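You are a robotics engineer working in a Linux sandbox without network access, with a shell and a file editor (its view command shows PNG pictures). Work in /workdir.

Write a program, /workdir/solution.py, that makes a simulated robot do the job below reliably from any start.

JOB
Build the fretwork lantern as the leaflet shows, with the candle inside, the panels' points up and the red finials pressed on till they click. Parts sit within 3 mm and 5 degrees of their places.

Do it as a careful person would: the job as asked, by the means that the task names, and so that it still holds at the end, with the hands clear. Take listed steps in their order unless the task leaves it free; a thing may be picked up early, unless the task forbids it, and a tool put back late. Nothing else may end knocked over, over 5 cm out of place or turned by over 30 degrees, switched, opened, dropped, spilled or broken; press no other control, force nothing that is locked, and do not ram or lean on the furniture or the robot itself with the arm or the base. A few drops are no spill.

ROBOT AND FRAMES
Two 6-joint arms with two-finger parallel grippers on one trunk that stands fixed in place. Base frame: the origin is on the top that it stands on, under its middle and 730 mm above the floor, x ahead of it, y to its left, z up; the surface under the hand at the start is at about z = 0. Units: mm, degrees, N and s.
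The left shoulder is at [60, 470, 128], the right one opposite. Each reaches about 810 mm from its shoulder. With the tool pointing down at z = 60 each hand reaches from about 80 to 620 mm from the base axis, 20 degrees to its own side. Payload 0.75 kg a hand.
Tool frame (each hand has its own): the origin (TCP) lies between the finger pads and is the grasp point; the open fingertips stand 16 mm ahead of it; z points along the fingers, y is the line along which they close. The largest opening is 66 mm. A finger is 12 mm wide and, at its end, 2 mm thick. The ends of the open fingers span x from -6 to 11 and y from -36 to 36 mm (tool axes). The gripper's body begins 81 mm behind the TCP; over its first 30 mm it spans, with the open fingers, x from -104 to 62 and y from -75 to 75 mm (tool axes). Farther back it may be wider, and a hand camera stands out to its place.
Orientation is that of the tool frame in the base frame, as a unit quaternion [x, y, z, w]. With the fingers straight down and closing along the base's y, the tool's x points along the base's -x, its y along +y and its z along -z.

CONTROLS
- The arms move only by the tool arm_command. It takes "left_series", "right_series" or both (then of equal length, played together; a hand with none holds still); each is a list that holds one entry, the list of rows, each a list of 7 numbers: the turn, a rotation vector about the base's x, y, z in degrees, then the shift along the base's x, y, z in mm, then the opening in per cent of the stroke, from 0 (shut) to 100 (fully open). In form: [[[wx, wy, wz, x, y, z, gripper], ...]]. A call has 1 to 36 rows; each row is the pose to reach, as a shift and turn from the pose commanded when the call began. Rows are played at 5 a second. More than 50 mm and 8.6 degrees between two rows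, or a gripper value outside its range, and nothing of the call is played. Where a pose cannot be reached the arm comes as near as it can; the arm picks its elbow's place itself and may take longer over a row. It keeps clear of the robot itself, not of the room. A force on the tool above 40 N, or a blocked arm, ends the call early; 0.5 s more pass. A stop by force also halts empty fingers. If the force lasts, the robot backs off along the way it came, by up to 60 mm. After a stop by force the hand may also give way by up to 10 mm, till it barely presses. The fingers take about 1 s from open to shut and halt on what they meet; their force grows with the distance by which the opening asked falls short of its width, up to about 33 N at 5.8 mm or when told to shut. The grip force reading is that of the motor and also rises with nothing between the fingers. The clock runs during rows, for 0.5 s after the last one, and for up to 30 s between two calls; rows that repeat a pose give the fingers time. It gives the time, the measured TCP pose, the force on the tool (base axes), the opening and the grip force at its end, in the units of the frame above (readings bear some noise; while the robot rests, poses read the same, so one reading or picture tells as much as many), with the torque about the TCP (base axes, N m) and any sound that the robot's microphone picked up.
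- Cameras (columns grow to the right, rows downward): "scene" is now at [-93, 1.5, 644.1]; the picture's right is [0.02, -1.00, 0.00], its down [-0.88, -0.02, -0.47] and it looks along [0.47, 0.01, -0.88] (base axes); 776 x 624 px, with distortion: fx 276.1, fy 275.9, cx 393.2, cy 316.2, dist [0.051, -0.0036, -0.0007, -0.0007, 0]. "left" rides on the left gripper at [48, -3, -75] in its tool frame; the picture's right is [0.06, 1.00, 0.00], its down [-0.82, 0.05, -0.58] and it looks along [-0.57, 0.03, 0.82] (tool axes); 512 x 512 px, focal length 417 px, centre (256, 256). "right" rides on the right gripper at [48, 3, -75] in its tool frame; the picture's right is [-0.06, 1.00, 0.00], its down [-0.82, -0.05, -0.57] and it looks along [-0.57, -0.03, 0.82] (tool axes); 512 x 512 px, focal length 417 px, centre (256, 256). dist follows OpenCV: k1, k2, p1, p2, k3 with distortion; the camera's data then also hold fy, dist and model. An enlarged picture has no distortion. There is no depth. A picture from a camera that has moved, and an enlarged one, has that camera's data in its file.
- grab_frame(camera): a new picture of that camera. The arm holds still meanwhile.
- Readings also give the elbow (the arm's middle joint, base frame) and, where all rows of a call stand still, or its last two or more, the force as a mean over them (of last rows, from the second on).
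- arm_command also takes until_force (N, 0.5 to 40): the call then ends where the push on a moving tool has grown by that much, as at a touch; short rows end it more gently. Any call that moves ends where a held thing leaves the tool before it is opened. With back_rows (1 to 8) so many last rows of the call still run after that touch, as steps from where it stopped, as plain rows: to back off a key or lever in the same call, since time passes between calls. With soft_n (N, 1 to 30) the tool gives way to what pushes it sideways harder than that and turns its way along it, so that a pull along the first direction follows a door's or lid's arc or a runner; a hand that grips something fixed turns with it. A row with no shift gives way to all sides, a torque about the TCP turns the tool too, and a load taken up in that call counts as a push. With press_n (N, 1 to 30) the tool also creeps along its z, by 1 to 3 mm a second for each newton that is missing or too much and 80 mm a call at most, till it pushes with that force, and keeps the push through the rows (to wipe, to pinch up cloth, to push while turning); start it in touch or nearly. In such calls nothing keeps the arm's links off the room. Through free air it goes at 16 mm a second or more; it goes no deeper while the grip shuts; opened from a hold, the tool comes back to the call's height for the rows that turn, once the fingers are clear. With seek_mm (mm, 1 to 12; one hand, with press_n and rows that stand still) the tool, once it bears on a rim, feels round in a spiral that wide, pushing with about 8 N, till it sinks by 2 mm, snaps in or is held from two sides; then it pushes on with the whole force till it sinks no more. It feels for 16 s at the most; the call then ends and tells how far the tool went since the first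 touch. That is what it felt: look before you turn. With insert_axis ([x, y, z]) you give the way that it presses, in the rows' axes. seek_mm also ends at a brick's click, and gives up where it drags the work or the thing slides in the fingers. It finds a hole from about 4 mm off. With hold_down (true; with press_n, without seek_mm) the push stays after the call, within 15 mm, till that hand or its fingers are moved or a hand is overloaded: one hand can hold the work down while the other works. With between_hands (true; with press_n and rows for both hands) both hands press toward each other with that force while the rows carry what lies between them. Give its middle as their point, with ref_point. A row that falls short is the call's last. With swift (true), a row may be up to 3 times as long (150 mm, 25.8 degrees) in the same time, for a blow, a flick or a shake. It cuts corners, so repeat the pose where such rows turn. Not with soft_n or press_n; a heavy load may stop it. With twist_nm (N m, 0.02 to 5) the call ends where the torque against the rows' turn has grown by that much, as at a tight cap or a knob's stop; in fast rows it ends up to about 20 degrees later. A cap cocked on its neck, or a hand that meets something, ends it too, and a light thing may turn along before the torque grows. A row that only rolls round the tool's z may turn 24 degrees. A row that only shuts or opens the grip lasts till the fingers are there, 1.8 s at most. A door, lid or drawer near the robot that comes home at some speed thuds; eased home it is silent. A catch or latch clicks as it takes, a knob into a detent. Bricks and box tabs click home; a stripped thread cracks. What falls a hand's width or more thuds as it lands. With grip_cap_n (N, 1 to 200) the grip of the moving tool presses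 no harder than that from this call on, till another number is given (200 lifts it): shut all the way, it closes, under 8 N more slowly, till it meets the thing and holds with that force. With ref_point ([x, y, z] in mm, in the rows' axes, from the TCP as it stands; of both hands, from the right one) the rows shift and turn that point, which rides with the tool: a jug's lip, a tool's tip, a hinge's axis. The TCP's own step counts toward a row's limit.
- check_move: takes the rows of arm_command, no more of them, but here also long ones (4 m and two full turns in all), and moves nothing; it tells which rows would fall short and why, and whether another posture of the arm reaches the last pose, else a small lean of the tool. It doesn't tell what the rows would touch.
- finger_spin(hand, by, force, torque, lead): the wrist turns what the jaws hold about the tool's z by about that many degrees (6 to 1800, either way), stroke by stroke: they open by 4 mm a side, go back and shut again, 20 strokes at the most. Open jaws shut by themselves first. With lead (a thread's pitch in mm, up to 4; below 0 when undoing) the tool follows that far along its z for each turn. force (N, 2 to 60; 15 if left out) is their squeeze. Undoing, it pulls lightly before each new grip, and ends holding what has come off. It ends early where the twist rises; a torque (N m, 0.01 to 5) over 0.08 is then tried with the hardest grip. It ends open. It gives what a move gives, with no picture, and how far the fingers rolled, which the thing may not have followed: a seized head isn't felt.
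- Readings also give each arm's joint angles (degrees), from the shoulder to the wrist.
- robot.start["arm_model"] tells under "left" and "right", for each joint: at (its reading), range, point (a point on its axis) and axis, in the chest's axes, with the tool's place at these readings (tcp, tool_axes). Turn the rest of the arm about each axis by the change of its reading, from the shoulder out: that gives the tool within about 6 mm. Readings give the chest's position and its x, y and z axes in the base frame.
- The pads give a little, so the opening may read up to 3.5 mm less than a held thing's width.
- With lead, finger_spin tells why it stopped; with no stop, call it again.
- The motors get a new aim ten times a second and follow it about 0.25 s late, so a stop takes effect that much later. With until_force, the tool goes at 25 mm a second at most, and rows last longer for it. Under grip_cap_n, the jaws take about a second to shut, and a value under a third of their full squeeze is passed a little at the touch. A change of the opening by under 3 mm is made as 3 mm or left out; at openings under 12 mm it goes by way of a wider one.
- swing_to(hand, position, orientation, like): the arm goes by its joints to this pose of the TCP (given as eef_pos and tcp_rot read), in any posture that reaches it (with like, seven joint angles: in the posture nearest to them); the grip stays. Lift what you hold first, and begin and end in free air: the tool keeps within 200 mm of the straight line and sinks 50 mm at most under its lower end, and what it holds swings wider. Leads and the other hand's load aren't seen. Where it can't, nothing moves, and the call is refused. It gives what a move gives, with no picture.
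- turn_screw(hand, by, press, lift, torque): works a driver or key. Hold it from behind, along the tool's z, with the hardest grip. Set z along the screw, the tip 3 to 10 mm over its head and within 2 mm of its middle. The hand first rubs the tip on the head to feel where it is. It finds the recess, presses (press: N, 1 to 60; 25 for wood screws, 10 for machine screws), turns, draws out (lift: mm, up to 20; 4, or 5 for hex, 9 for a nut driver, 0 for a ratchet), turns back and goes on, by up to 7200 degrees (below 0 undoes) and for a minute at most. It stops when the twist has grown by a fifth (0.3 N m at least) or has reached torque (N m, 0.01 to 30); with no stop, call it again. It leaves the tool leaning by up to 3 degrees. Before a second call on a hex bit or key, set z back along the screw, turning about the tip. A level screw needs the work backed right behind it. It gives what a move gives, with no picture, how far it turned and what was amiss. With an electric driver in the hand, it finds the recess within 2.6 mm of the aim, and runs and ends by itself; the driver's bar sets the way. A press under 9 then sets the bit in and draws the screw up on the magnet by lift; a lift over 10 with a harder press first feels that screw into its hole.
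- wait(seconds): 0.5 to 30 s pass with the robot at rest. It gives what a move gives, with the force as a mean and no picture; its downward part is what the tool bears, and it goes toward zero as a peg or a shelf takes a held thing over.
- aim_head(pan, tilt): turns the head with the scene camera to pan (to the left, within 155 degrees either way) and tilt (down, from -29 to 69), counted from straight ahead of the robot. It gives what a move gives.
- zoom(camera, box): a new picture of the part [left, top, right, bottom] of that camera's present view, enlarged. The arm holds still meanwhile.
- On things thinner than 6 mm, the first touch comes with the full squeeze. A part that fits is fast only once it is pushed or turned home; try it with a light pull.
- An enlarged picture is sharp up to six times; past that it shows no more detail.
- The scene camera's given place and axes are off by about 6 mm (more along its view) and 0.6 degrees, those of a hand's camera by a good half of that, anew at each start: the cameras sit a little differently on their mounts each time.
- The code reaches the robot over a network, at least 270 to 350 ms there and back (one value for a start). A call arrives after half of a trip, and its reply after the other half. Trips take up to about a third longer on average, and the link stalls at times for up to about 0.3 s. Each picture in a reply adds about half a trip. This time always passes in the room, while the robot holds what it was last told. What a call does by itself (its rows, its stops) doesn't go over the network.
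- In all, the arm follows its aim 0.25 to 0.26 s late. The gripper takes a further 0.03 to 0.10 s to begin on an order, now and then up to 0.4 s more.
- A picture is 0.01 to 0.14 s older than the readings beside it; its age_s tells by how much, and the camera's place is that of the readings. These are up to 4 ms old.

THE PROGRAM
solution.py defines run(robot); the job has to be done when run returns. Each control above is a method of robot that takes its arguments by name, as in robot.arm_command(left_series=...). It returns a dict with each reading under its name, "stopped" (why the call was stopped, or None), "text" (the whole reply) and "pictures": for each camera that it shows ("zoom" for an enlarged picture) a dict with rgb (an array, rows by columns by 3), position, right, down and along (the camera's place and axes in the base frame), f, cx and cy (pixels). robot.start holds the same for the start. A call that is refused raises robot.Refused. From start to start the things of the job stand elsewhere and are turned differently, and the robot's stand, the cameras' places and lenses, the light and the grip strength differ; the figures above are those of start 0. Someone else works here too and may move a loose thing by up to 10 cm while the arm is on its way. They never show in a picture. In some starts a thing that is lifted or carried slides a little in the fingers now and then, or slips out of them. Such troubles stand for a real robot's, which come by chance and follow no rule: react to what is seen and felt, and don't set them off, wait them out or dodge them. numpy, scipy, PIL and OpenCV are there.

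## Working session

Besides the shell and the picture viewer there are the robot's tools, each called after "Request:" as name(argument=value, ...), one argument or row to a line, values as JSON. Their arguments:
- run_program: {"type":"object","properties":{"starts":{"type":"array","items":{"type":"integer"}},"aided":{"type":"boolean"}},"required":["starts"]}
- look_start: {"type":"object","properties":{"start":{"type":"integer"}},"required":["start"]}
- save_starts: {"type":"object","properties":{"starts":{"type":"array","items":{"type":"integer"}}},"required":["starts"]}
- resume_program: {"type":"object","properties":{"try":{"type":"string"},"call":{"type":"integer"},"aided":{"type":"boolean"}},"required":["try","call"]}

Start 0 reads:
clock: 0.0
left_eef_pos: [316.9, 157.0, 275.1]
left_tcp_rot: [0.002, 1.0, 0.009, -0.007]
left_wrist_force: [-0.3, 0.1, -0.4]
left_torque: [-0.02, -0.01, -0.02]
left_opening: 66.1
left_grasp_force: 0.1
left_joint angles: [50.6, 11.1, 0.0, 66.7, 0.0, 103.5, 50.3]
left_elbow: [134.0, 380.0, 411.0]
right_eef_pos: [314.8, -159.4, 214.2]
right_tcp_rot: [-0.004, 1.0, -0.008, -0.005]
right_wrist_force: [0.1, 0.2, -0.3]
right_torque: [0.01, -0.01, 0.0]
right_opening: 66.1
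right_grasp_force: 0.1
right_joint angles: [50.6, 9.0, 0.0, 81.2, 0.0, 90.9, 50.1]
right_elbow: [126.8, -388.0, 415.0]
chest position: [0.1, 0.2, 128.1]
chest axes: [[1.0, 0.0004, 0.0], [-0.0004, 1.0, 0.0], [0.0, 0.0, 1.0]]
head pan, tilt: [1.3, 62.1]
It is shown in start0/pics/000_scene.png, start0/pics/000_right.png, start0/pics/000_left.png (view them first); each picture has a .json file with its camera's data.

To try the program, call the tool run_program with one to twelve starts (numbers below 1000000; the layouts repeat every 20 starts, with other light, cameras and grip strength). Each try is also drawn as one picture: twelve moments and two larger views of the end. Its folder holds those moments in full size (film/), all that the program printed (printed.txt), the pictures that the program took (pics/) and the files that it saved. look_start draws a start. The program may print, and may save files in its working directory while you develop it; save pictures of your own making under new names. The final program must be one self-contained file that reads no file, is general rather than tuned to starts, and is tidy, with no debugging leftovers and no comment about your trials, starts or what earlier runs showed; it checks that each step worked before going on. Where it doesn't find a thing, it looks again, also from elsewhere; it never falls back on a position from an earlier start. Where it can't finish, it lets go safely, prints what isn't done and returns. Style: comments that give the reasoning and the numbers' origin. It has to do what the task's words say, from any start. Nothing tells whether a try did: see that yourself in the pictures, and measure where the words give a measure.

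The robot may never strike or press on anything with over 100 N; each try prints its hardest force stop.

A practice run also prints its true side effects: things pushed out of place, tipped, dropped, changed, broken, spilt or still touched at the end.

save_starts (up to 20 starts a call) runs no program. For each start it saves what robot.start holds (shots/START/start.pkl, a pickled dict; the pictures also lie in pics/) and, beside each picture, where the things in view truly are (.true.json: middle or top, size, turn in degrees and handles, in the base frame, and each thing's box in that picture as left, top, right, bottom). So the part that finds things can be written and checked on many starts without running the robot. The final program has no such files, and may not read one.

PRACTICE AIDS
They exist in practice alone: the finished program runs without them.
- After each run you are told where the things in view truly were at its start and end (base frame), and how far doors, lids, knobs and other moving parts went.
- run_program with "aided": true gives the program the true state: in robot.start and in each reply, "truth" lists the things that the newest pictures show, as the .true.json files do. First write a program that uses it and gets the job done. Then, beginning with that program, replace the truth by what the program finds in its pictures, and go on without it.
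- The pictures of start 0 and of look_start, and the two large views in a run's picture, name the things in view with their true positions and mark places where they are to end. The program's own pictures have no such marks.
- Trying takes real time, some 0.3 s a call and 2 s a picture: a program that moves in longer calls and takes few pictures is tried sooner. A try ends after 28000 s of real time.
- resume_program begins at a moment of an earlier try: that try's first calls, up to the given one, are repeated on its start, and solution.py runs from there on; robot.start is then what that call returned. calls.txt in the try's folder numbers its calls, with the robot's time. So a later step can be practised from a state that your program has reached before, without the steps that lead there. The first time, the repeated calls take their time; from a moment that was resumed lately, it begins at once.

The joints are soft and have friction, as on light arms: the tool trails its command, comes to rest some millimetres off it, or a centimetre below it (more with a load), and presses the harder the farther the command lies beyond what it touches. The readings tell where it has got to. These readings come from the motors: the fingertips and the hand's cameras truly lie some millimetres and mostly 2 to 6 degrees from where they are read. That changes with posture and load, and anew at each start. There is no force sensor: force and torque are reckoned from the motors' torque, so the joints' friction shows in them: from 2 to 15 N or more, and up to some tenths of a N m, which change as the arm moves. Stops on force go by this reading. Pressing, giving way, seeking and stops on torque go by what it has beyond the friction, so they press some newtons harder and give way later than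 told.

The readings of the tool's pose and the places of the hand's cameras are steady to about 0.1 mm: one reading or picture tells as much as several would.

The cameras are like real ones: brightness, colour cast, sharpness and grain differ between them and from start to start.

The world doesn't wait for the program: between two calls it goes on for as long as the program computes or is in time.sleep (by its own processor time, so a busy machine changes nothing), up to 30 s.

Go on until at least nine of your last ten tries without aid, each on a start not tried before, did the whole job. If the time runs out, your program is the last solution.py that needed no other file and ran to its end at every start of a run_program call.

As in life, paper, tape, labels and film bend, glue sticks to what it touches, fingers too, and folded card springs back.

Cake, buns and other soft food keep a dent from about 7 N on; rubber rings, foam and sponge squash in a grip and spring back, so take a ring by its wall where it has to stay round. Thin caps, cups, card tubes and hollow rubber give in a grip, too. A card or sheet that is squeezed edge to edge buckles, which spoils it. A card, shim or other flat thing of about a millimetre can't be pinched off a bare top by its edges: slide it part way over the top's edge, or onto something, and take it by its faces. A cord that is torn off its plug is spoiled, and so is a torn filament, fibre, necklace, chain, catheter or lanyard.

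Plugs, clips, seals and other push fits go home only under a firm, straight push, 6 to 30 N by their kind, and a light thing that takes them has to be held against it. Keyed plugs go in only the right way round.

```bash
cd /workdir; ls -laR . | head -50; cat start0/pics/*.json; nproc; free -g; python3 -c "import cv2, scipy, numpy; print(cv2.__version__, scipy.__version__, numpy.__version__)"
```

```text
.:
total 16
drwxr-xr-x  4 agent agent 4096 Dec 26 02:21 .
drwxr-xr-x 22 root  root  4096 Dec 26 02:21 ..
drwxr-xr-x  2 agent agent 4096 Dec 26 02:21 pics
drwxr-xr-x  3 agent agent 4096 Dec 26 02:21 start0

./pics:
total 8
drwxr-xr-x 2 agent agent 4096 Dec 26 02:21 .
drwxr-xr-x 4 agent agent 4096 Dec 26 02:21 ..

./start0:
total 12
drwxr-xr-x 3 agent agent 4096 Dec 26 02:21 .
drwxr-xr-x 4 agent agent 4096 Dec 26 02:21 ..
drwxr-xr-x 2 agent agent 4096 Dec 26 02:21 pics

./start0/pics:
total 1472
drwxr-xr-x 2 agent agent   4096 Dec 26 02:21 .
drwxr-xr-x 3 agent agent   4096 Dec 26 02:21 ..
-rw-r--r-- 1 agent agent    195 Jan  1  1970 000_left.json
-rw-r--r-- 1 agent agent 397086 Jan  1  1970 000_left.png
-rw-r--r-- 1 agent agent    196 Jan  1  1970 000_right.json
-rw-r--r-- 1 agent agent 337495 Jan  1  1970 000_right.png
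-rw-r--r-- 1 agent agent    271 Jan  1  1970 000_scene.json
-rw-r--r-- 1 agent agent 748581 Jan  1  1970 000_scene.png
{"position": [270.2, 152.6, 350.0], "right": [-0.0554, 0.9983, 0.0174], "down": [0.8238, 0.0359, 0.5656], "along": [0.5641, 0.0457, -0.8245], "f": 416.9, "cx": 256.0, "cy": 256.0, "age_s": 0.049}{"position": [268.1, -156.3, 289.6], "right": [0.0517, 0.9985, -0.0154], "down": [0.8228, -0.0338, 0.5673], "along": [0.566, -0.042, -0.8233], "f": 416.9, "cx": 256.0, "cy": 256.0, "age_s": 0.031}{"position": [-93.0, 1.5, 644.1], "right": [0.0229, -0.9997, 0.0], "down": [-0.8833, -0.0202, -0.4684], "along": [0.4683, 0.0107, -0.8835], "f": 276.1, "cx": 393.2, "cy": 316.2, "fy": 275.9, "dist": [0.051, -0.0036, -0.0007, -0.0007, 0], "model": "radial", "age_s": 0.03}2
               total        used        free      shared  buff/cache   available
Mem:               3           0           3           0           0           3
Swap:              0           0           0
4.12.0 1.16.1 2.3.5
```

View /workdir/start0/pics/000_scene.png

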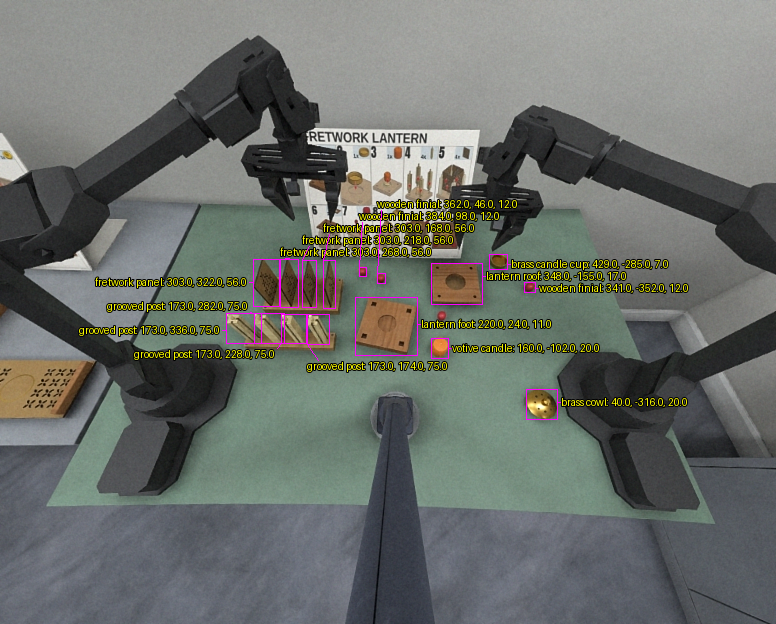

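View /workdir/start0/pics/000_right.png

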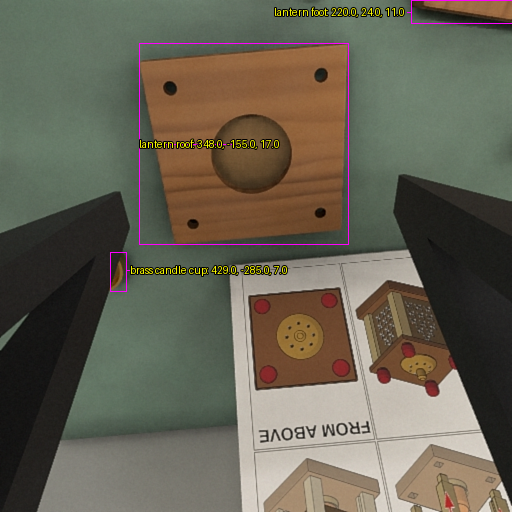

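View /workdir/start0/pics/000_left.png

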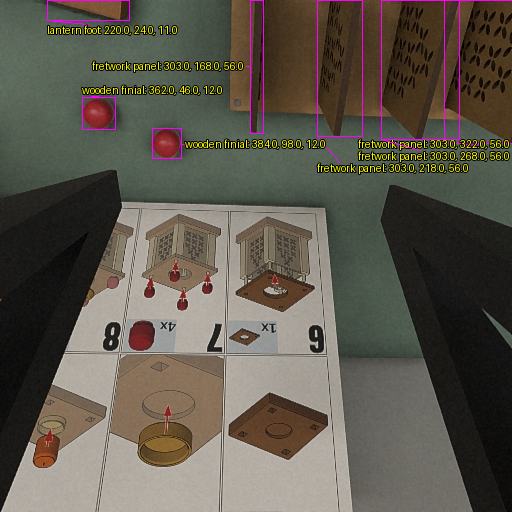

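Request:
save_starts(
  starts=[0,1,2,3,4,5,6,7,8,9,10,11,12,13,14,15,16,17,18,19],
)

```text
shots/0: start.pkl, pics/000_scene.true.json, pics/000_right.true.json, pics/000_left.true.json
shots/1: start.pkl, pics/000_scene.true.json, pics/000_right.true.json, pics/000_left.true.json
shots/2: start.pkl, pics/000_scene.true.json, pics/000_right.true.json, pics/000_left.true.json
shots/3: start.pkl, pics/000_scene.true.json, pics/000_right.true.json, pics/000_left.true.json
shots/4: start.pkl, pics/000_scene.true.json, pics/000_right.true.json, pics/000_left.true.json
shots/5: start.pkl, pics/000_scene.true.json, pics/000_right.true.json, pics/000_left.true.json
shots/6: start.pkl, pics/000_scene.true.json, pics/000_right.true.json, pics/000_left.true.json
shots/7: start.pkl, pics/000_scene.true.json, pics/000_right.true.json, pics/000_left.true.json
shots/8: start.pkl, pics/000_scene.true.json, pics/000_right.true.json, pics/000_left.true.json
shots/9: start.pkl, pics/000_scene.true.json, pics/000_right.true.json, pics/000_left.true.json
shots/10: start.pkl, pics/000_scene.true.json, pics/000_right.true.json, pics/000_left.true.json
shots/11: start.pkl, pics/000_scene.true.json, pics/000_right.true.json, pics/000_left.true.json
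shots/12: start.pkl, pics/000_scene.true.json, pics/000_right.true.json, pics/000_left.true.json
shots/13: start.pkl, pics/000_scene.true.json, pics/000_right.true.json, pics/000_left.true.json
shots/14: start.pkl, pics/000_scene.true.json, pics/000_right.true.json, pics/000_left.true.json
shots/15: start.pkl, pics/000_scene.true.json, pics/000_right.true.json, pics/000_left.true.json
shots/16: start.pkl, pics/000_scene.true.json, pics/000_right.true.json, pics/000_left.true.json
shots/17: start.pkl, pics/000_scene.true.json, pics/000_right.true.json, pics/000_left.true.json
shots/18: start.pkl, pics/000_scene.true.json, pics/000_right.true.json, pics/000_left.true.json
shots/19: start.pkl, pics/000_scene.true.json, pics/000_right.true.json, pics/000_left.true.json
```

```bash
cd /workdir; ls -la shots/0 shots/0/pics; cat shots/0/pics/000_scene.true.json; echo; python3 -c "
import pickle
d=pickle.load(open('shots/0/start.pkl','rb'))
for k,v in d.items():
    if k=='pictures':
        for c,p in v.items(): print(c,{a:(b if a!='rgb' else b.shape) for a,b in p.items()})
    else: print(k,repr(v))
"; pip list 2>/dev/null
```

```text
shots/0:
total 2972
drwxr-xr-x  3 agent agent    4096 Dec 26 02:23 .
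drwxr-xr-x 22 agent agent    4096 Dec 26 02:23 ..
drwxr-xr-x  2 agent agent    4096 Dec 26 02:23 pics
-rw-r--r--  1 agent agent 3030358 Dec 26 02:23 start.pkl

shots/0/pics:
total 1536
drwxr-xr-x 2 agent agent   4096 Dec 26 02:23 .
drwxr-xr-x 3 agent agent   4096 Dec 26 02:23 ..
-rw-r--r-- 1 agent agent    195 Jan  1  1970 000_left.json
-rw-r--r-- 1 agent agent 409342 Jan  1  1970 000_left.png
-rw-r--r-- 1 agent agent   2444 Jan  1  1970 000_left.true.json
-rw-r--r-- 1 agent agent    196 Jan  1  1970 000_right.json
-rw-r--r-- 1 agent agent 351991 Jan  1  1970 000_right.png
-rw-r--r-- 1 agent agent   2338 Jan  1  1970 000_right.true.json
-rw-r--r-- 1 agent agent    271 Jan  1  1970 000_scene.json
-rw-r--r-- 1 agent agent 774799 Jan  1  1970 000_scene.png
-rw-r--r-- 1 agent agent   2719 Jan  1  1970 000_scene.true.json
{"time_s": 0.0, "things": [{"name": "lantern foot", "centre": [220.0, 24.0, 11.0], "size": [128.0, 128.0, 22.0], "yaw": 168.0, "tilt": 0, "foot_top_z": [0.0, 22.0], "box": [355, 297, 417, 355]}, {"name": "grooved post", "centre": [173.0, 336.0, 75.0], "size": [20.0, 20.0, 142.0], "yaw": 0.0, "tilt": 0, "foot_top_z": [4.0, 146.0], "box": [226, 313, 261, 343]}, {"name": "fretwork panel", "centre": [303.0, 322.0, 56.0], "size": [81.0, 4.0, 104.0], "yaw": 0.0, "tilt": 2, "foot_top_z": [4.0, 108.0], "box": [253, 259, 279, 306]}, {"name": "grooved post", "centre": [173.0, 282.0, 75.0], "size": [20.0, 20.0, 142.0], "yaw": 90.0, "tilt": 0, "foot_top_z": [4.0, 146.0], "box": [254, 313, 284, 343]}, {"name": "fretwork panel", "centre": [303.0, 268.0, 56.0], "size": [81.0, 4.0, 104.0], "yaw": 0.0, "tilt": 2, "foot_top_z": [4.0, 108.0], "box": [280, 259, 298, 307]}, {"name": "grooved post", "centre": [173.0, 228.0, 75.0], "size": [20.0, 20.0, 142.0], "yaw": -90.0, "tilt":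 0, "foot_top_z": [4.0, 146.0], "box": [281, 314, 306, 343]}, {"name": "fretwork panel", "centre": [303.0, 218.0, 56.0], "size": [81.0, 4.0, 104.0], "yaw": 0.0, "tilt": 2, "foot_top_z": [4.0, 108.0], "box": [302, 260, 316, 307]}, {"name": "grooved post", "centre": [173.0, 174.0, 75.0], "size": [20.0, 20.0, 142.0], "yaw": 0.0, "tilt": 0, "foot_top_z": [4.0, 146.0], "box": [307, 314, 329, 344]}, {"name": "fretwork panel", "centre": [303.0, 168.0, 56.0], "size": [81.0, 4.0, 104.0], "yaw": 0.0, "tilt": 2, "foot_top_z": [4.0, 108.0], "box": [323, 260, 335, 308]}, {"name": "brass candle cup", "centre": [429.0, -285.0, 7.0], "size": [46.0, 46.0, 14.0], "yaw": 40.0, "tilt": 0, "foot_top_z": [0.0, 14.0], "box": [489, 254, 507, 269]}, {"name": "votive candle", "centre": [160.0, -102.0, 20.0], "size": [38.0, 38.0, 40.0], "yaw": -34.0, "tilt": 0, "foot_top_z": [0.0, 40.0], "box": [431, 338, 448, 358]}, {"name": "lantern roof", "centre": [348.0, -155.0, 17.0], "size": [124.0, 124.0, 10.0], "yaw": -90.0, "tilt": 0, "foot_top_z": [12.0, 22.0], "box": [431, 263, 482, 304]}, {"name": "brass cowl", "centre": [40.0, -316.0, 20.0], "size": [62.0, 62.0, 39.0], "yaw": -137.0, "tilt": 0, "foot_top_z": [0.0, 39.0], "box": [526, 389, 557, 419]}, {"name": "wooden finial", "centre": [341.0, -352.0, 12.0], "size": [22.0, 22.0, 24.0], "yaw": -132.0, "tilt": 0, "foot_top_z": [0.0, 24.0], "box": [524, 282, 535, 292]}, {"name": "wooden finial", "centre": [384.0, 98.0, 12.0], "size": [22.0, 22.0, 24.0], "yaw": -40.0, "tilt": 0, "foot_top_z": [0.0, 24.0], "box": [359, 267, 366, 276]}, {"name": "wooden finial", "centre": [362.0, 46.0, 12.0], "size": [22.0, 22.0, 24.0], "yaw": -123.0, "tilt": 0, "foot_top_z": [0.0, 24.0], "box": [377, 273, 385, 283]}]}
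stopped None
text 'clock: 0.0\nleft_eef_pos: [316.9, 157.0, 275.1]\nleft_tcp_rot: [0.002, 1.0, 0.009, -0.007]\nleft_wrist_force: [-0.3, 0.1, -0.4]\nleft_torque: [-0.02, -0.01, -0.02]\nleft_opening: 66.1\nleft_grasp_force: 0.1\nleft_joint angles: [50.6, 11.1, 0.0, 66.7, 0.0, 103.5, 50.3]\nleft_elbow: [134.0, 380.0, 411.0]\nright_eef_pos: [314.8, -159.4, 214.2]\nright_tcp_rot: [-0.004, 1.0, -0.008, -0.005]\nright_wrist_force: [0.1, 0.2, -0.3]\nright_torque: [0.01, -0.01, 0.0]\nright_opening: 66.1\nright_grasp_force: 0.1\nright_joint angles: [50.6, 9.0, 0.0, 81.2, 0.0, 90.9, 50.1]\nright_elbow: [126.8, -388.0, 415.0]\nchest position: [0.1, 0.2, 128.1]\nchest axes: [[1.0, 0.0004, 0.0], [-0.0004, 1.0, 0.0], [0.0, 0.0, 1.0]]\nhead pan, tilt: [1.3, 62.1]'
clock 0.0
left_eef_pos [316.9, 157.0, 275.1]
left_tcp_rot [0.002, 1.0, 0.009, -0.007]
left_wrist_force [-0.3, 0.1, -0.4]
left_torque [-0.02, -0.01, -0.02]
left_opening 66.1
left_grasp_force 0.1
left_joint angles [50.6, 11.1, 0.0, 66.7, 0.0, 103.5, 50.3]
left_elbow [134.0, 380.0, 411.0]
right_eef_pos [314.8, -159.4, 214.2]
right_tcp_rot [-0.004, 1.0, -0.008, -0.005]
right_wrist_force [0.1, 0.2, -0.3]
right_torque [0.01, -0.01, 0.0]
right_opening 66.1
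right_grasp_force 0.1
right_joint angles [50.6, 9.0, 0.0, 81.2, 0.0, 90.9, 50.1]
right_elbow [126.8, -388.0, 415.0]
chest position [0.1, 0.2, 128.1]
chest axes [[1.0, 0.0004, 0.0], [-0.0004, 1.0, 0.0], [0.0, 0.0, 1.0]]
head pan, tilt [1.3, 62.1]
scene {'position': array([-93. ,   1.5, 644.1]), 'right': array([ 0.0229, -0.9997,  0.    ]), 'down': array([-0.8833, -0.0202, -0.4684]), 'along': array([ 0.4683,  0.0107, -0.8835]), 'f': 276.1, 'cx': 393.2, 'cy': 316.2, 'fy': 275.9, 'dist': array([ 0.051 , -0.0036, -0.0007, -0.0007,  0.    ]), 'model': 'radial', 'age_s': 0.03, 'rgb': (624, 776, 3)}
right {'position': array([ 268.1, -156.3,  289.6]), 'right': array([ 0.0517,  0.9985, -0.0154]), 'down': array([ 0.8228, -0.0338,  0.5673]), 'along': array([ 0.566 , -0.042 , -0.8233]), 'f': 416.9, 'cx': 256.0, 'cy': 256.0, 'age_s': 0.031, 'rgb': (512, 512, 3)}
left {'position': array([270.2, 152.6, 350. ]), 'right': array([-0.0554,  0.9983,  0.0174]), 'down': array([0.8238, 0.0359, 0.5656]), 'along': array([ 0.5641,  0.0457, -0.8245]), 'f': 416.9, 'cx': 256.0, 'cy': 256.0, 'age_s': 0.049, 'rgb': (512, 512, 3)}
arm_model {'left': {'at': [50.61, 11.09, 0.0, 66.65, 0.0, 103.52, 50.29], 'range': [[-175.0, 175.0], [-104.0, 70.0], [0.0, 0.0], [2.0, 178.0], [-175.0, 175.0], [-105.0, 126.0], [-175.0, 175.0]], 'point': [[60.0, 470.0, -48.0], [60.0, 470.0, 0.0], [60.0, 470.0, 0.0], [133.7, 380.2, 283.0], [257.7, 229.2, 325.5], [319.8, 153.7, 346.7], [318.3, 155.5, 242.0]], 'axis': [[0.0, 0.0, -1.0], [0.7728, 0.6346, 0.0], [0.0, 0.0, 0.0], [0.7728, 0.6346, 0.0], [-0.6202, 0.7552, -0.2124], [0.7728, 0.6346, -0.0001], [0.014, -0.0169, 0.9998]], 'slides': [False, False, False, False, False, False, False], 'tcp': [317.0, 157.1, 147.0], 'tool_axes': [[-0.9999, 0.0046, 0.0133], [0.0048, 0.9998, 0.0169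], [-0.0132, 0.0169, -0.9998]]}, 'right': {'at': [50.63, 8.96, 0.0, 81.2, -0.04, 90.92, 50.15], 'range': [[-175.0, 175.0], [-104.0, 70.0], [0.0, 0.0], [2.0, 178.0], [-175.0, 175.0], [-105.0, 126.0], [-175.0, 175.0]], 'point': [[60.0, -470.0, -48.0], [60.0, -470.0, 0.0], [60.0, -470.0, 0.0], [127.0, -388.4, 287.1], [253.8, -233.8, 286.5], [317.3, -156.5, 286.2], [316.1, -158.1, 181.5]], 'axis': [[0.0, 0.0, 1.0], [-0.7731, 0.6343, 0.0], [0.0, 0.0, 0.0], [-0.7731, 0.6343, 0.0], [0.6343, 0.7731, -0.0028], [-0.7731, 0.6343, -0.0007], [-0.0115, -0.0151, -0.9998]], 'slides': [False, False, False, False, False, False, False], 'tcp': [315.0, -159.5, 86.5], 'tool_axes': [[-0.9999, -0.0075, 0.0108], [-0.0077, 0.9999, -0.015], [-0.0107, -0.0151, -0.9998]]}}
```

View /tmp/m0.png

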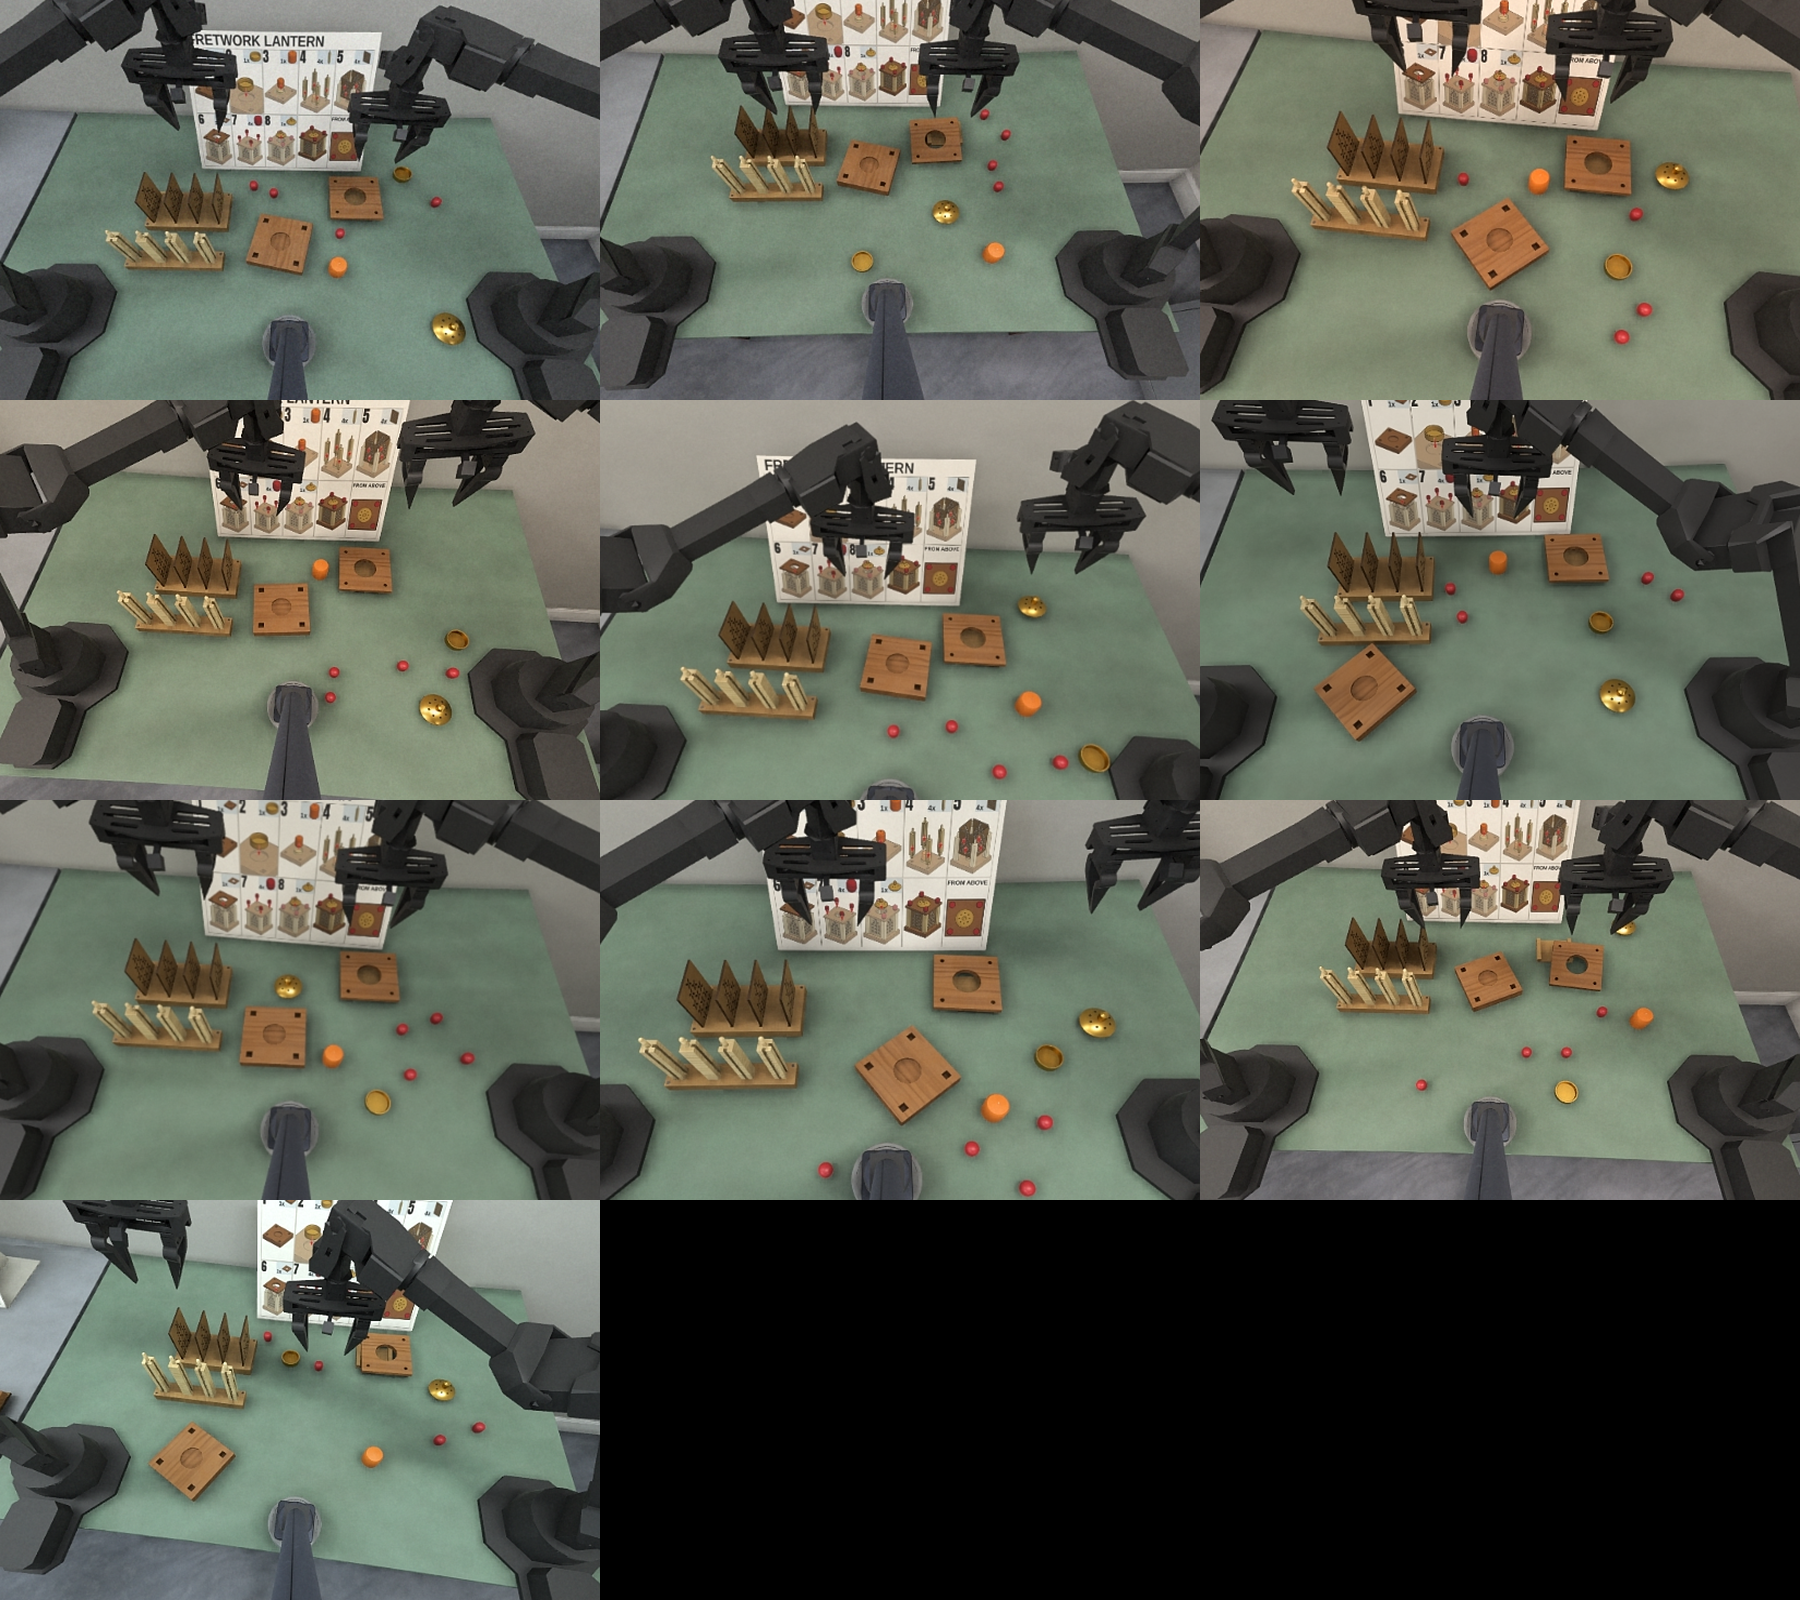

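```bash
cd /workdir; cat > solution.py <<'EOF'
import numpy as np
def run(robot):
    print(robot.start.get('truth'))
    rows_l=[[0,0,0,-20*i,30*i,10*i,100] for i in range(1,6)]
    rows_r=[[0,0,0,-20*i,-30*i,20*i,100] for i in range(1,6)]
    r=robot.arm_command(left_series=[rows_l],right_series=[rows_r])
    print(r['text']); print(r.keys(), r['pictures'].keys())
    for box in [(290,120,490,270),(290,130,390,210),(390,130,490,210),(290,190,390,270),(390,190,490,270),(220,245,350,360),(345,285,430,365),(420,245,515,315),(515,380,570,430)]:
        r=robot.zoom(camera='scene',box=list(box))
        print(r['text']); print(r.keys(), {k:(v if k!='rgb' else v.shape) for k,v in r['pictures']['zoom'].items()})
EOF
```

```text
(no output)
```

Request:
run_program(
  starts=[0],
  aided=true,
)

```text
start 0: the program ran to its end; ended at 7 s after 10 calls; force stops 0; side effects: none; picture: runs/002_start0/film.png
truly, at the start (base frame, mm): lantern foot middle [220.0, 24.0, 11.0], turned 168.0 degrees; grooved post middle [173.0, 336.0, 75.0], turned 0.0 degrees; fretwork panel middle [303.0, 322.0, 56.0], turned 0.0 degrees; grooved post middle [173.0, 282.0, 75.0], turned 90.0 degrees; fretwork panel middle [303.0, 268.0, 56.0], turned 0.0 degrees; grooved post middle [173.0, 228.0, 75.0], turned -90.0 degrees; fretwork panel middle [303.0, 218.0, 56.0], turned 0.0 degrees; grooved post middle [173.0, 174.0, 75.0], turned 0.0 degrees; fretwork panel middle [303.0, 168.0, 56.0], turned 0.0 degrees; brass candle cup middle [429.0, -285.0, 7.0], turned 40.0 degrees; votive candle middle [160.0, -102.0, 20.0], turned -34.0 degrees; lantern roof middle [348.0, -155.0, 17.0], turned -90.0 degrees; brass cowl middle [40.0, -316.0, 20.0], turned -137.0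 degrees; wooden finial middle [341.0, -352.0, 12.0], turned -132.0 degrees; wooden finial middle [384.0, 98.0, 12.0], turned -40.0 degrees; wooden finial middle [362.0, 46.0, 12.0], turned -123.0 degrees
truly, at the end (base frame, mm): lantern foot middle [220.0, 24.0, 11.0], turned 168.0 degrees; grooved post middle [173.0, 336.0, 75.0], turned 0.0 degrees; fretwork panel middle [303.0, 322.0, 56.0], turned 0.0 degrees; grooved post middle [173.0, 282.0, 75.0], turned 90.0 degrees; fretwork panel middle [303.0, 268.0, 56.0], turned 0.0 degrees; grooved post middle [173.0, 228.0, 75.0], turned -90.0 degrees; fretwork panel middle [303.0, 218.0, 56.0], turned 0.0 degrees; grooved post middle [173.0, 174.0, 75.0], turned 0.0 degrees; fretwork panel middle [303.0, 168.0, 56.0], turned 0.0 degrees; brass candle cup middle [429.0, -285.0, 7.0], turned 40.0 degrees; votive candle middle [160.0, -102.0, 20.0], turned -34.0 degrees; lantern roof middle [348.0, -155.0, 17.0], turned -90.0 degrees; brass cowl middle [40.0, -316.0, 20.0], turned -137.0 degrees; wooden finial middle [341.0, -352.0, 12.0], turned -132.0 degrees; wooden finial middle [384.0, 98.0, 12.0], turned -40.0 degrees; wooden finial middle [362.0, 46.0, 12.0], turned -123.0 degrees
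5, -0.8835]), 'f': 2170.8, 'cx': 24.5, 'cy': 1442.1, 'age_s': 0.032, 'rgb': (628, 776, 3)}
7.83 times; it has an f, cx and cy of its own
dict_keys(['stopped', 'text', '7.83 times; it has an f, cx and cy of its own', 'truth', 'pictures']) {'position': array([-93. ,   1.5, 644.1]), 'right': array([ 0.0225, -0.9997,  0.    ]), 'down': array([-0.8833, -0.0199, -0.4684]), 'along': array([ 0.4683,  0.0105, -0.8835]), 'f': 2162.5, 'cx': 800.4, 'cy': 982.5, 'age_s': 0.05, 'rgb': (628, 776, 3)}
7.81 times; it has an f, cx and cy of its own
dict_keys(['stopped', 'text', '7.81 times; it has an f, cx and cy of its own', 'truth', 'pictures']) {'position': array([-93. ,   1.5, 644.1]), 'right': array([ 0.0225, -0.9997,  0.    ]), 'down': array([-0.8833, -0.0199, -0.4684]), 'along': array([ 0.4683,  0.0105, -0.8835]), 'f': 2157.4, 'cx': 25.0, 'cy': 981.2, 'age_s': 0.024, 'rgb': (628, 776, 3)}
5.48 times; it has an f, cx and cy of its own
dict_keys(['stopped', 'text', '5.48 times; it has an f, cx and cy of its own', 'truth', 'pictures']) {'position': array([-93. ,   1.5, 644.1]), 'right': array([ 0.0225, -0.9997,  0.    ]), 'down': array([-0.8833, -0.0199, -0.4684]), 'along': array([ 0.4683,  0.0105, -0.8835]), 'f': 1514.4, 'cx': 971.2, 'cy': 388.7, 'age_s': 0.033, 'rgb': (628, 776, 3)}
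7.87 times; it has an f, cx and cy of its own
dict_keys(['stopped', 'text', '7.87 times; it has an f, cx and cy of its own', 'truth', 'pictures']) {'position': array([-93. ,   1.5, 644.1]), 'right': array([ 0.0225, -0.9997,  0.    ]), 'down': array([-0.8833, -0.0199, -0.4684]), 'along': array([ 0.4683,  0.0105, -0.8835]), 'f': 2171.7, 'cx': 432.6, 'cy': 245.0, 'age_s': 0.051, 'rgb': (628, 776, 3)}
8.25 times; it has an f, cx and cy of its own
dict_keys(['stopped', 'text', '8.25 times; it has an f, cx and cy of its own', 'truth', 'pictures']) {'position': array([-93. ,   1.5, 644.1]), 'right': array([ 0.0225, -0.9997,  0.    ]), 'down': array([-0.8833, -0.0199, -0.4684]), 'along': array([ 0.4683,  0.0105, -0.8835]), 'f': 2278.4, 'cx': -220.7, 'cy': 611.7, 'age_s': 0.025, 'rgb': (628, 776, 3)}
12.72 times; it has an f, cx and cy of its own
dict_keys(['stopped', 'text', '12.72 times; it has an f, cx and cy of its own', 'truth', 'pictures']) {'position': array([-93. ,   1.5, 644.1]), 'right': array([ 0.0225, -0.9997,  0.    ]), 'down': array([-0.8833, -0.0199, -0.4684]), 'along': array([ 0.4683,  0.0105, -0.8835]), 'f': 3510.9, 'cx': -1475.7, 'cy': -796.6, 'age_s': 0.03, 'rgb': (628, 776, 3)}
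```

```bash
cd /workdir; ls -R runs/002_start0; cut -c1-600 runs/002_start0/printed.txt | head -40; cat runs/002_start0/calls.txt | cut -c1-200
```

```text
runs/002_start0:
calls.txt
film
film.png
pics
printed.txt
solution.py

runs/002_start0/film:
00_0s.png
01_0s.png
02_0s.png
03_5s.png
04_5s.png
05_5s.png
06_5s.png
07_5s.png
08_5s.png
09_7s.png
10_7s.png
11_7s.png

runs/002_start0/pics:
000_left.json
000_left.png
000_right.json
000_right.png
000_scene.json
000_scene.png
002_zoom.json
002_zoom.png
003_zoom.json
003_zoom.png
004_zoom.json
004_zoom.png
005_zoom.json
005_zoom.png
006_zoom.json
006_zoom.png
007_zoom.json
007_zoom.png
008_zoom.json
008_zoom.png
010_zoom.json
010_zoom.png
011_zoom.json
011_zoom.png
[{'name': 'lantern foot', 'centre': [220.0, 24.0, 11.0], 'size': [128.0, 128.0, 22.0], 'yaw': 168.0, 'tilt': 0, 'foot_top_z': [0.0, 22.0]}, {'name': 'grooved post', 'centre': [173.0, 336.0, 75.0], 'size': [20.0, 20.0, 142.0], 'yaw': 0.0, 'tilt': 0, 'foot_top_z': [4.0, 146.0]}, {'name': 'fretwork panel', 'centre': [303.0, 322.0, 56.0], 'size': [81.0, 4.0, 104.0], 'yaw': 0.0, 'tilt': 2, 'foot_top_z': [4.0, 108.0]}, {'name': 'grooved post', 'centre': [173.0, 282.0, 75.0], 'size': [20.0, 20.0, 142.0], 'yaw': 90.0, 'tilt': 0, 'foot_top_z': [4.0, 146.0]}, {'name': 'fretwork panel', 'centre': [303.0,
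clock: 1.7
left_eef_pos: [219.4, 303.6, 330.0]
left_tcp_rot: [0.002, 1.0, 0.004, -0.002]
left_wrist_force: [0.7, -1.3, 1.0]
left_torque: [-0.07, 0.0, 0.07]
left_opening: 66.1
left_grasp_force: 0.0
left_joint angles: [46.3, -20.8, 0.0, 91.4, -0.1, 109.9, 46.0]
left_elbow: [25.0, 507.1, 429.9]
right_eef_pos: [215.7, -305.5, 319.8]
right_tcp_rot: [-0.004, 1.0, -0.003, 0.0]
right_wrist_force: [0.5, 0.6, 2.1]
right_torque: [0.02, -0.03, -0.02]
right_opening: 66.1
right_grasp_force: 0.0
right_joint angles: [46.7, -22.3, 0.0, 94.6, -0.1, 108.0, 46.2]
right_elbow: [20.1, -512.9, 428.1]
left joints allow a turn about the tool's z of: [220.0, -130.0]
right joints allow a turn about the tool's z of: [130.0, -220.0]
chest position: [0.1, 0.2, 128.1]
chest axes: [[1.0, 0.0, 0.0], [0.0, 1.0, 0.0], [0.0, 0.0, 1.0]]
head pan, tilt: [1.3, 62.1]
dict_keys(['stopped', 'text', 'clock', 'left_eef_pos', 'left_tcp_rot', 'left_wrist_force', 'left_torque', 'left_opening', 'left_grasp_force', 'left_joint angles', 'left_elbow', 'right_eef_pos', 'right_tcp_rot', 'right_wrist_force', 'right_torque', 'right_opening', 'right_grasp_force', 'right_joint angles', 'right_elbow', "left joints allow a turn about the tool's z of", "right joints allow a turn about the tool's z of", 'chest position', 'chest axes', 'head pan, tilt', 'truth', 'pictures']) dict_keys([])
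3.91 times; it has an f, cx and cy of its own
dict_keys(['stopped', 'text', '3.91 times; it has an f, cx and cy of its own', 'truth', 'pictures']) {'position': array([-93.1,   1.5, 644.1]), 'right': array([ 0.0225, -0.9997,  0.    ]), 'down': array([-0.8833, -0.0199, -0.4684]), 'along': array([ 0.4683,  0.0105, -0.8835]), 'f': 1080.4, 'cx': 399.8, 'cy': 778.4, 'age_s': 0.042, 'rgb': (628, 776, 3)}
7.87 times; it has an f, cx and cy of its own
dict_keys(['stopped', 'text', '7.87 times; it has an f, cx and cy of its own', 'truth', 'pictures']) {'position': array([-93. ,   1.5, 644.1]), 'right': array([ 0.0225, -0.9997,  0.    ]), 'down': array([-0.8833, -0.0199, -0.4684]), 'along': array([ 0.4683,  0.0105, -0.8835]), 'f': 2174.2, 'cx': 800.0, 'cy': 1443.3, 'age_s': 0.05, 'rgb': (628, 776, 3)}
7.86 times; it has an f, cx and cy of its own
dict_keys(['stopped', 'text', '7.86 times; it has an f, cx and cy of its own', 'truth', 'pictures']) {'position': array([-93. ,   1.5, 644.1]), 'right': array([ 0.0225, -0.9997,  0.    ]), 'down': array([-0.8833, -0.0199, -0.4684]), 'along': array([ 0.4683,  0.0105, -0.8835]), 'f': 2170.8, 'cx': 24.5, 'cy': 1442.1, 'age_s': 0.032, 'rgb': (628, 776, 3)}
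7.83 times; it has an f, cx and cy of its own
dict_keys(['stopped', 'text', '7.83 times; it has an f, cx and cy of its own', 'truth', 'pictures']) {'position': array([-93. ,   1.5, 644.1]), 'right': array([ 0.0225, -0.9997,  0.    ]), 'down': array([-0.8833, -0.0199, -0.4684]), 'along': array([ 0.4683,  0.0105, -0.8835]), 'f': 2162.5, 'cx': 800.4, 'cy': 982.5, 'age_s': 0.05, 'rgb': (628, 776, 3)}
7.81 times; it has an f, cx and cy of its own
dict_keys(['stopped', 'text', '7.81 times; it has an f, cx and cy of its own', 'truth', 'pictures']) {'position': array([-93. ,   1.5, 644.1]), 'right': array([ 0.0225, -0.9997,  0.    ]), 'down': array([-0.8833, -0.0199, -0.4684]), 'along': array([ 0.4683,  0.0105, -0.8835]), 'f': 2157.4, 'cx': 25.0, 'cy': 981.2, 'age_s': 0.024, 'rgb': (628, 776, 3)}
5.48 times; it has an f, cx and cy of its own
dict_keys(['stopped', 'text', '5.48 times; it has an f, cx and cy of its own', 'truth', 'pictures']) {'position': array([-93. ,   1.5, 644.1]), 'right': array([ 0.0225, -0.9997,  0.    ]), 'down': array([-0.8833, -0.0199, -0.4684]), 'along': array([ 0.4683,  0.0105, -0.8835]), 'f': 1514.4, 'cx': 971.2, 'cy': 388.7, 'age_s': 0.033, 'rgb': (628, 776, 3)}
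7.87 times; it has an f, cx and cy of its own
dict_keys(['stopped', 'text', '7.87 times; it has an f, cx and cy of its own', 'truth', 'pictures']) {'position': array([-93. ,   1.5, 644.1]), 'right': array([ 0.0225, -0.9997,  0.    ]), 'down': array([-0.8833, -0.0199, -0.4684]), 'along': array([ 0.4683,  0.0105, -0.8835]), 'f': 2171.7, 'cx': 432.6, 'cy': 245.0, 'age_s': 0.051, 'rgb': (628, 776, 3)}
8.25 times; it has an f, cx and cy of its own
dict_keys(['stopped', 'text', '8.25 times; it has an f, cx and cy of its own', 'truth', 'pictures']) {'position': array([-93. ,   1.5, 644.1]), 'right': array([ 0.0225, -0.9997,  0.    ]), 'down': array([-0.8833, -0.0199, -0.4684]), 'along': array([ 0.4683,  0.0105, -0.8835]), 'f': 2278.4, 'cx': -220.7, 'cy': 611.7, 'age_s': 0.025, 'rgb': (628, 776, 3)}
1 1.7 s arm_command
2 2.1 s zoom
3 2.6 s zoom
4 3.2 s zoom
5 3.7 s zoom
6 4.2 s zoom
7 4.7 s zoom
8 5.2 s zoom
9 5.8 s zoom
10 6.3 s zoom
```

```bash
cd /workdir; mkdir -p dev; cat > dev/mont.py <<'EOF'
import sys
from PIL import Image, ImageDraw
# usage: mont.py out cols width files...
out=sys.argv[1]; cols=int(sys.argv[2]); w=int(sys.argv[3]); fs=sys.argv[4:]
ims=[Image.open(f).convert('RGB') for f in fs]
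ims=[i.resize((w,int(i.height*w/i.width)),Image.LANCZOS) for i in ims]
h=max(i.height for i in ims)
W=Image.new('RGB',(cols*w,h*((len(ims)+cols-1)//cols)))
for k,i in enumerate(ims):
    ImageDraw.Draw(i).text((3,3),fs[k].split('/')[-1],fill=(255,255,0))
    W.paste(i,((k%cols)*w,(k//cols)*h))
W.save(out)
EOF
cd runs/002_start0/pics; python3 /workdir/dev/mont.py /tmp/a.png 2 776 003_zoom.png 004_zoom.png 005_zoom.png 006_zoom.png;  python3 /workdir/dev/mont.py /tmp/b.png 2 776 007_zoom.png 008_zoom.png 010_zoom.png 011_zoom.png
```

```text
(no output)
```

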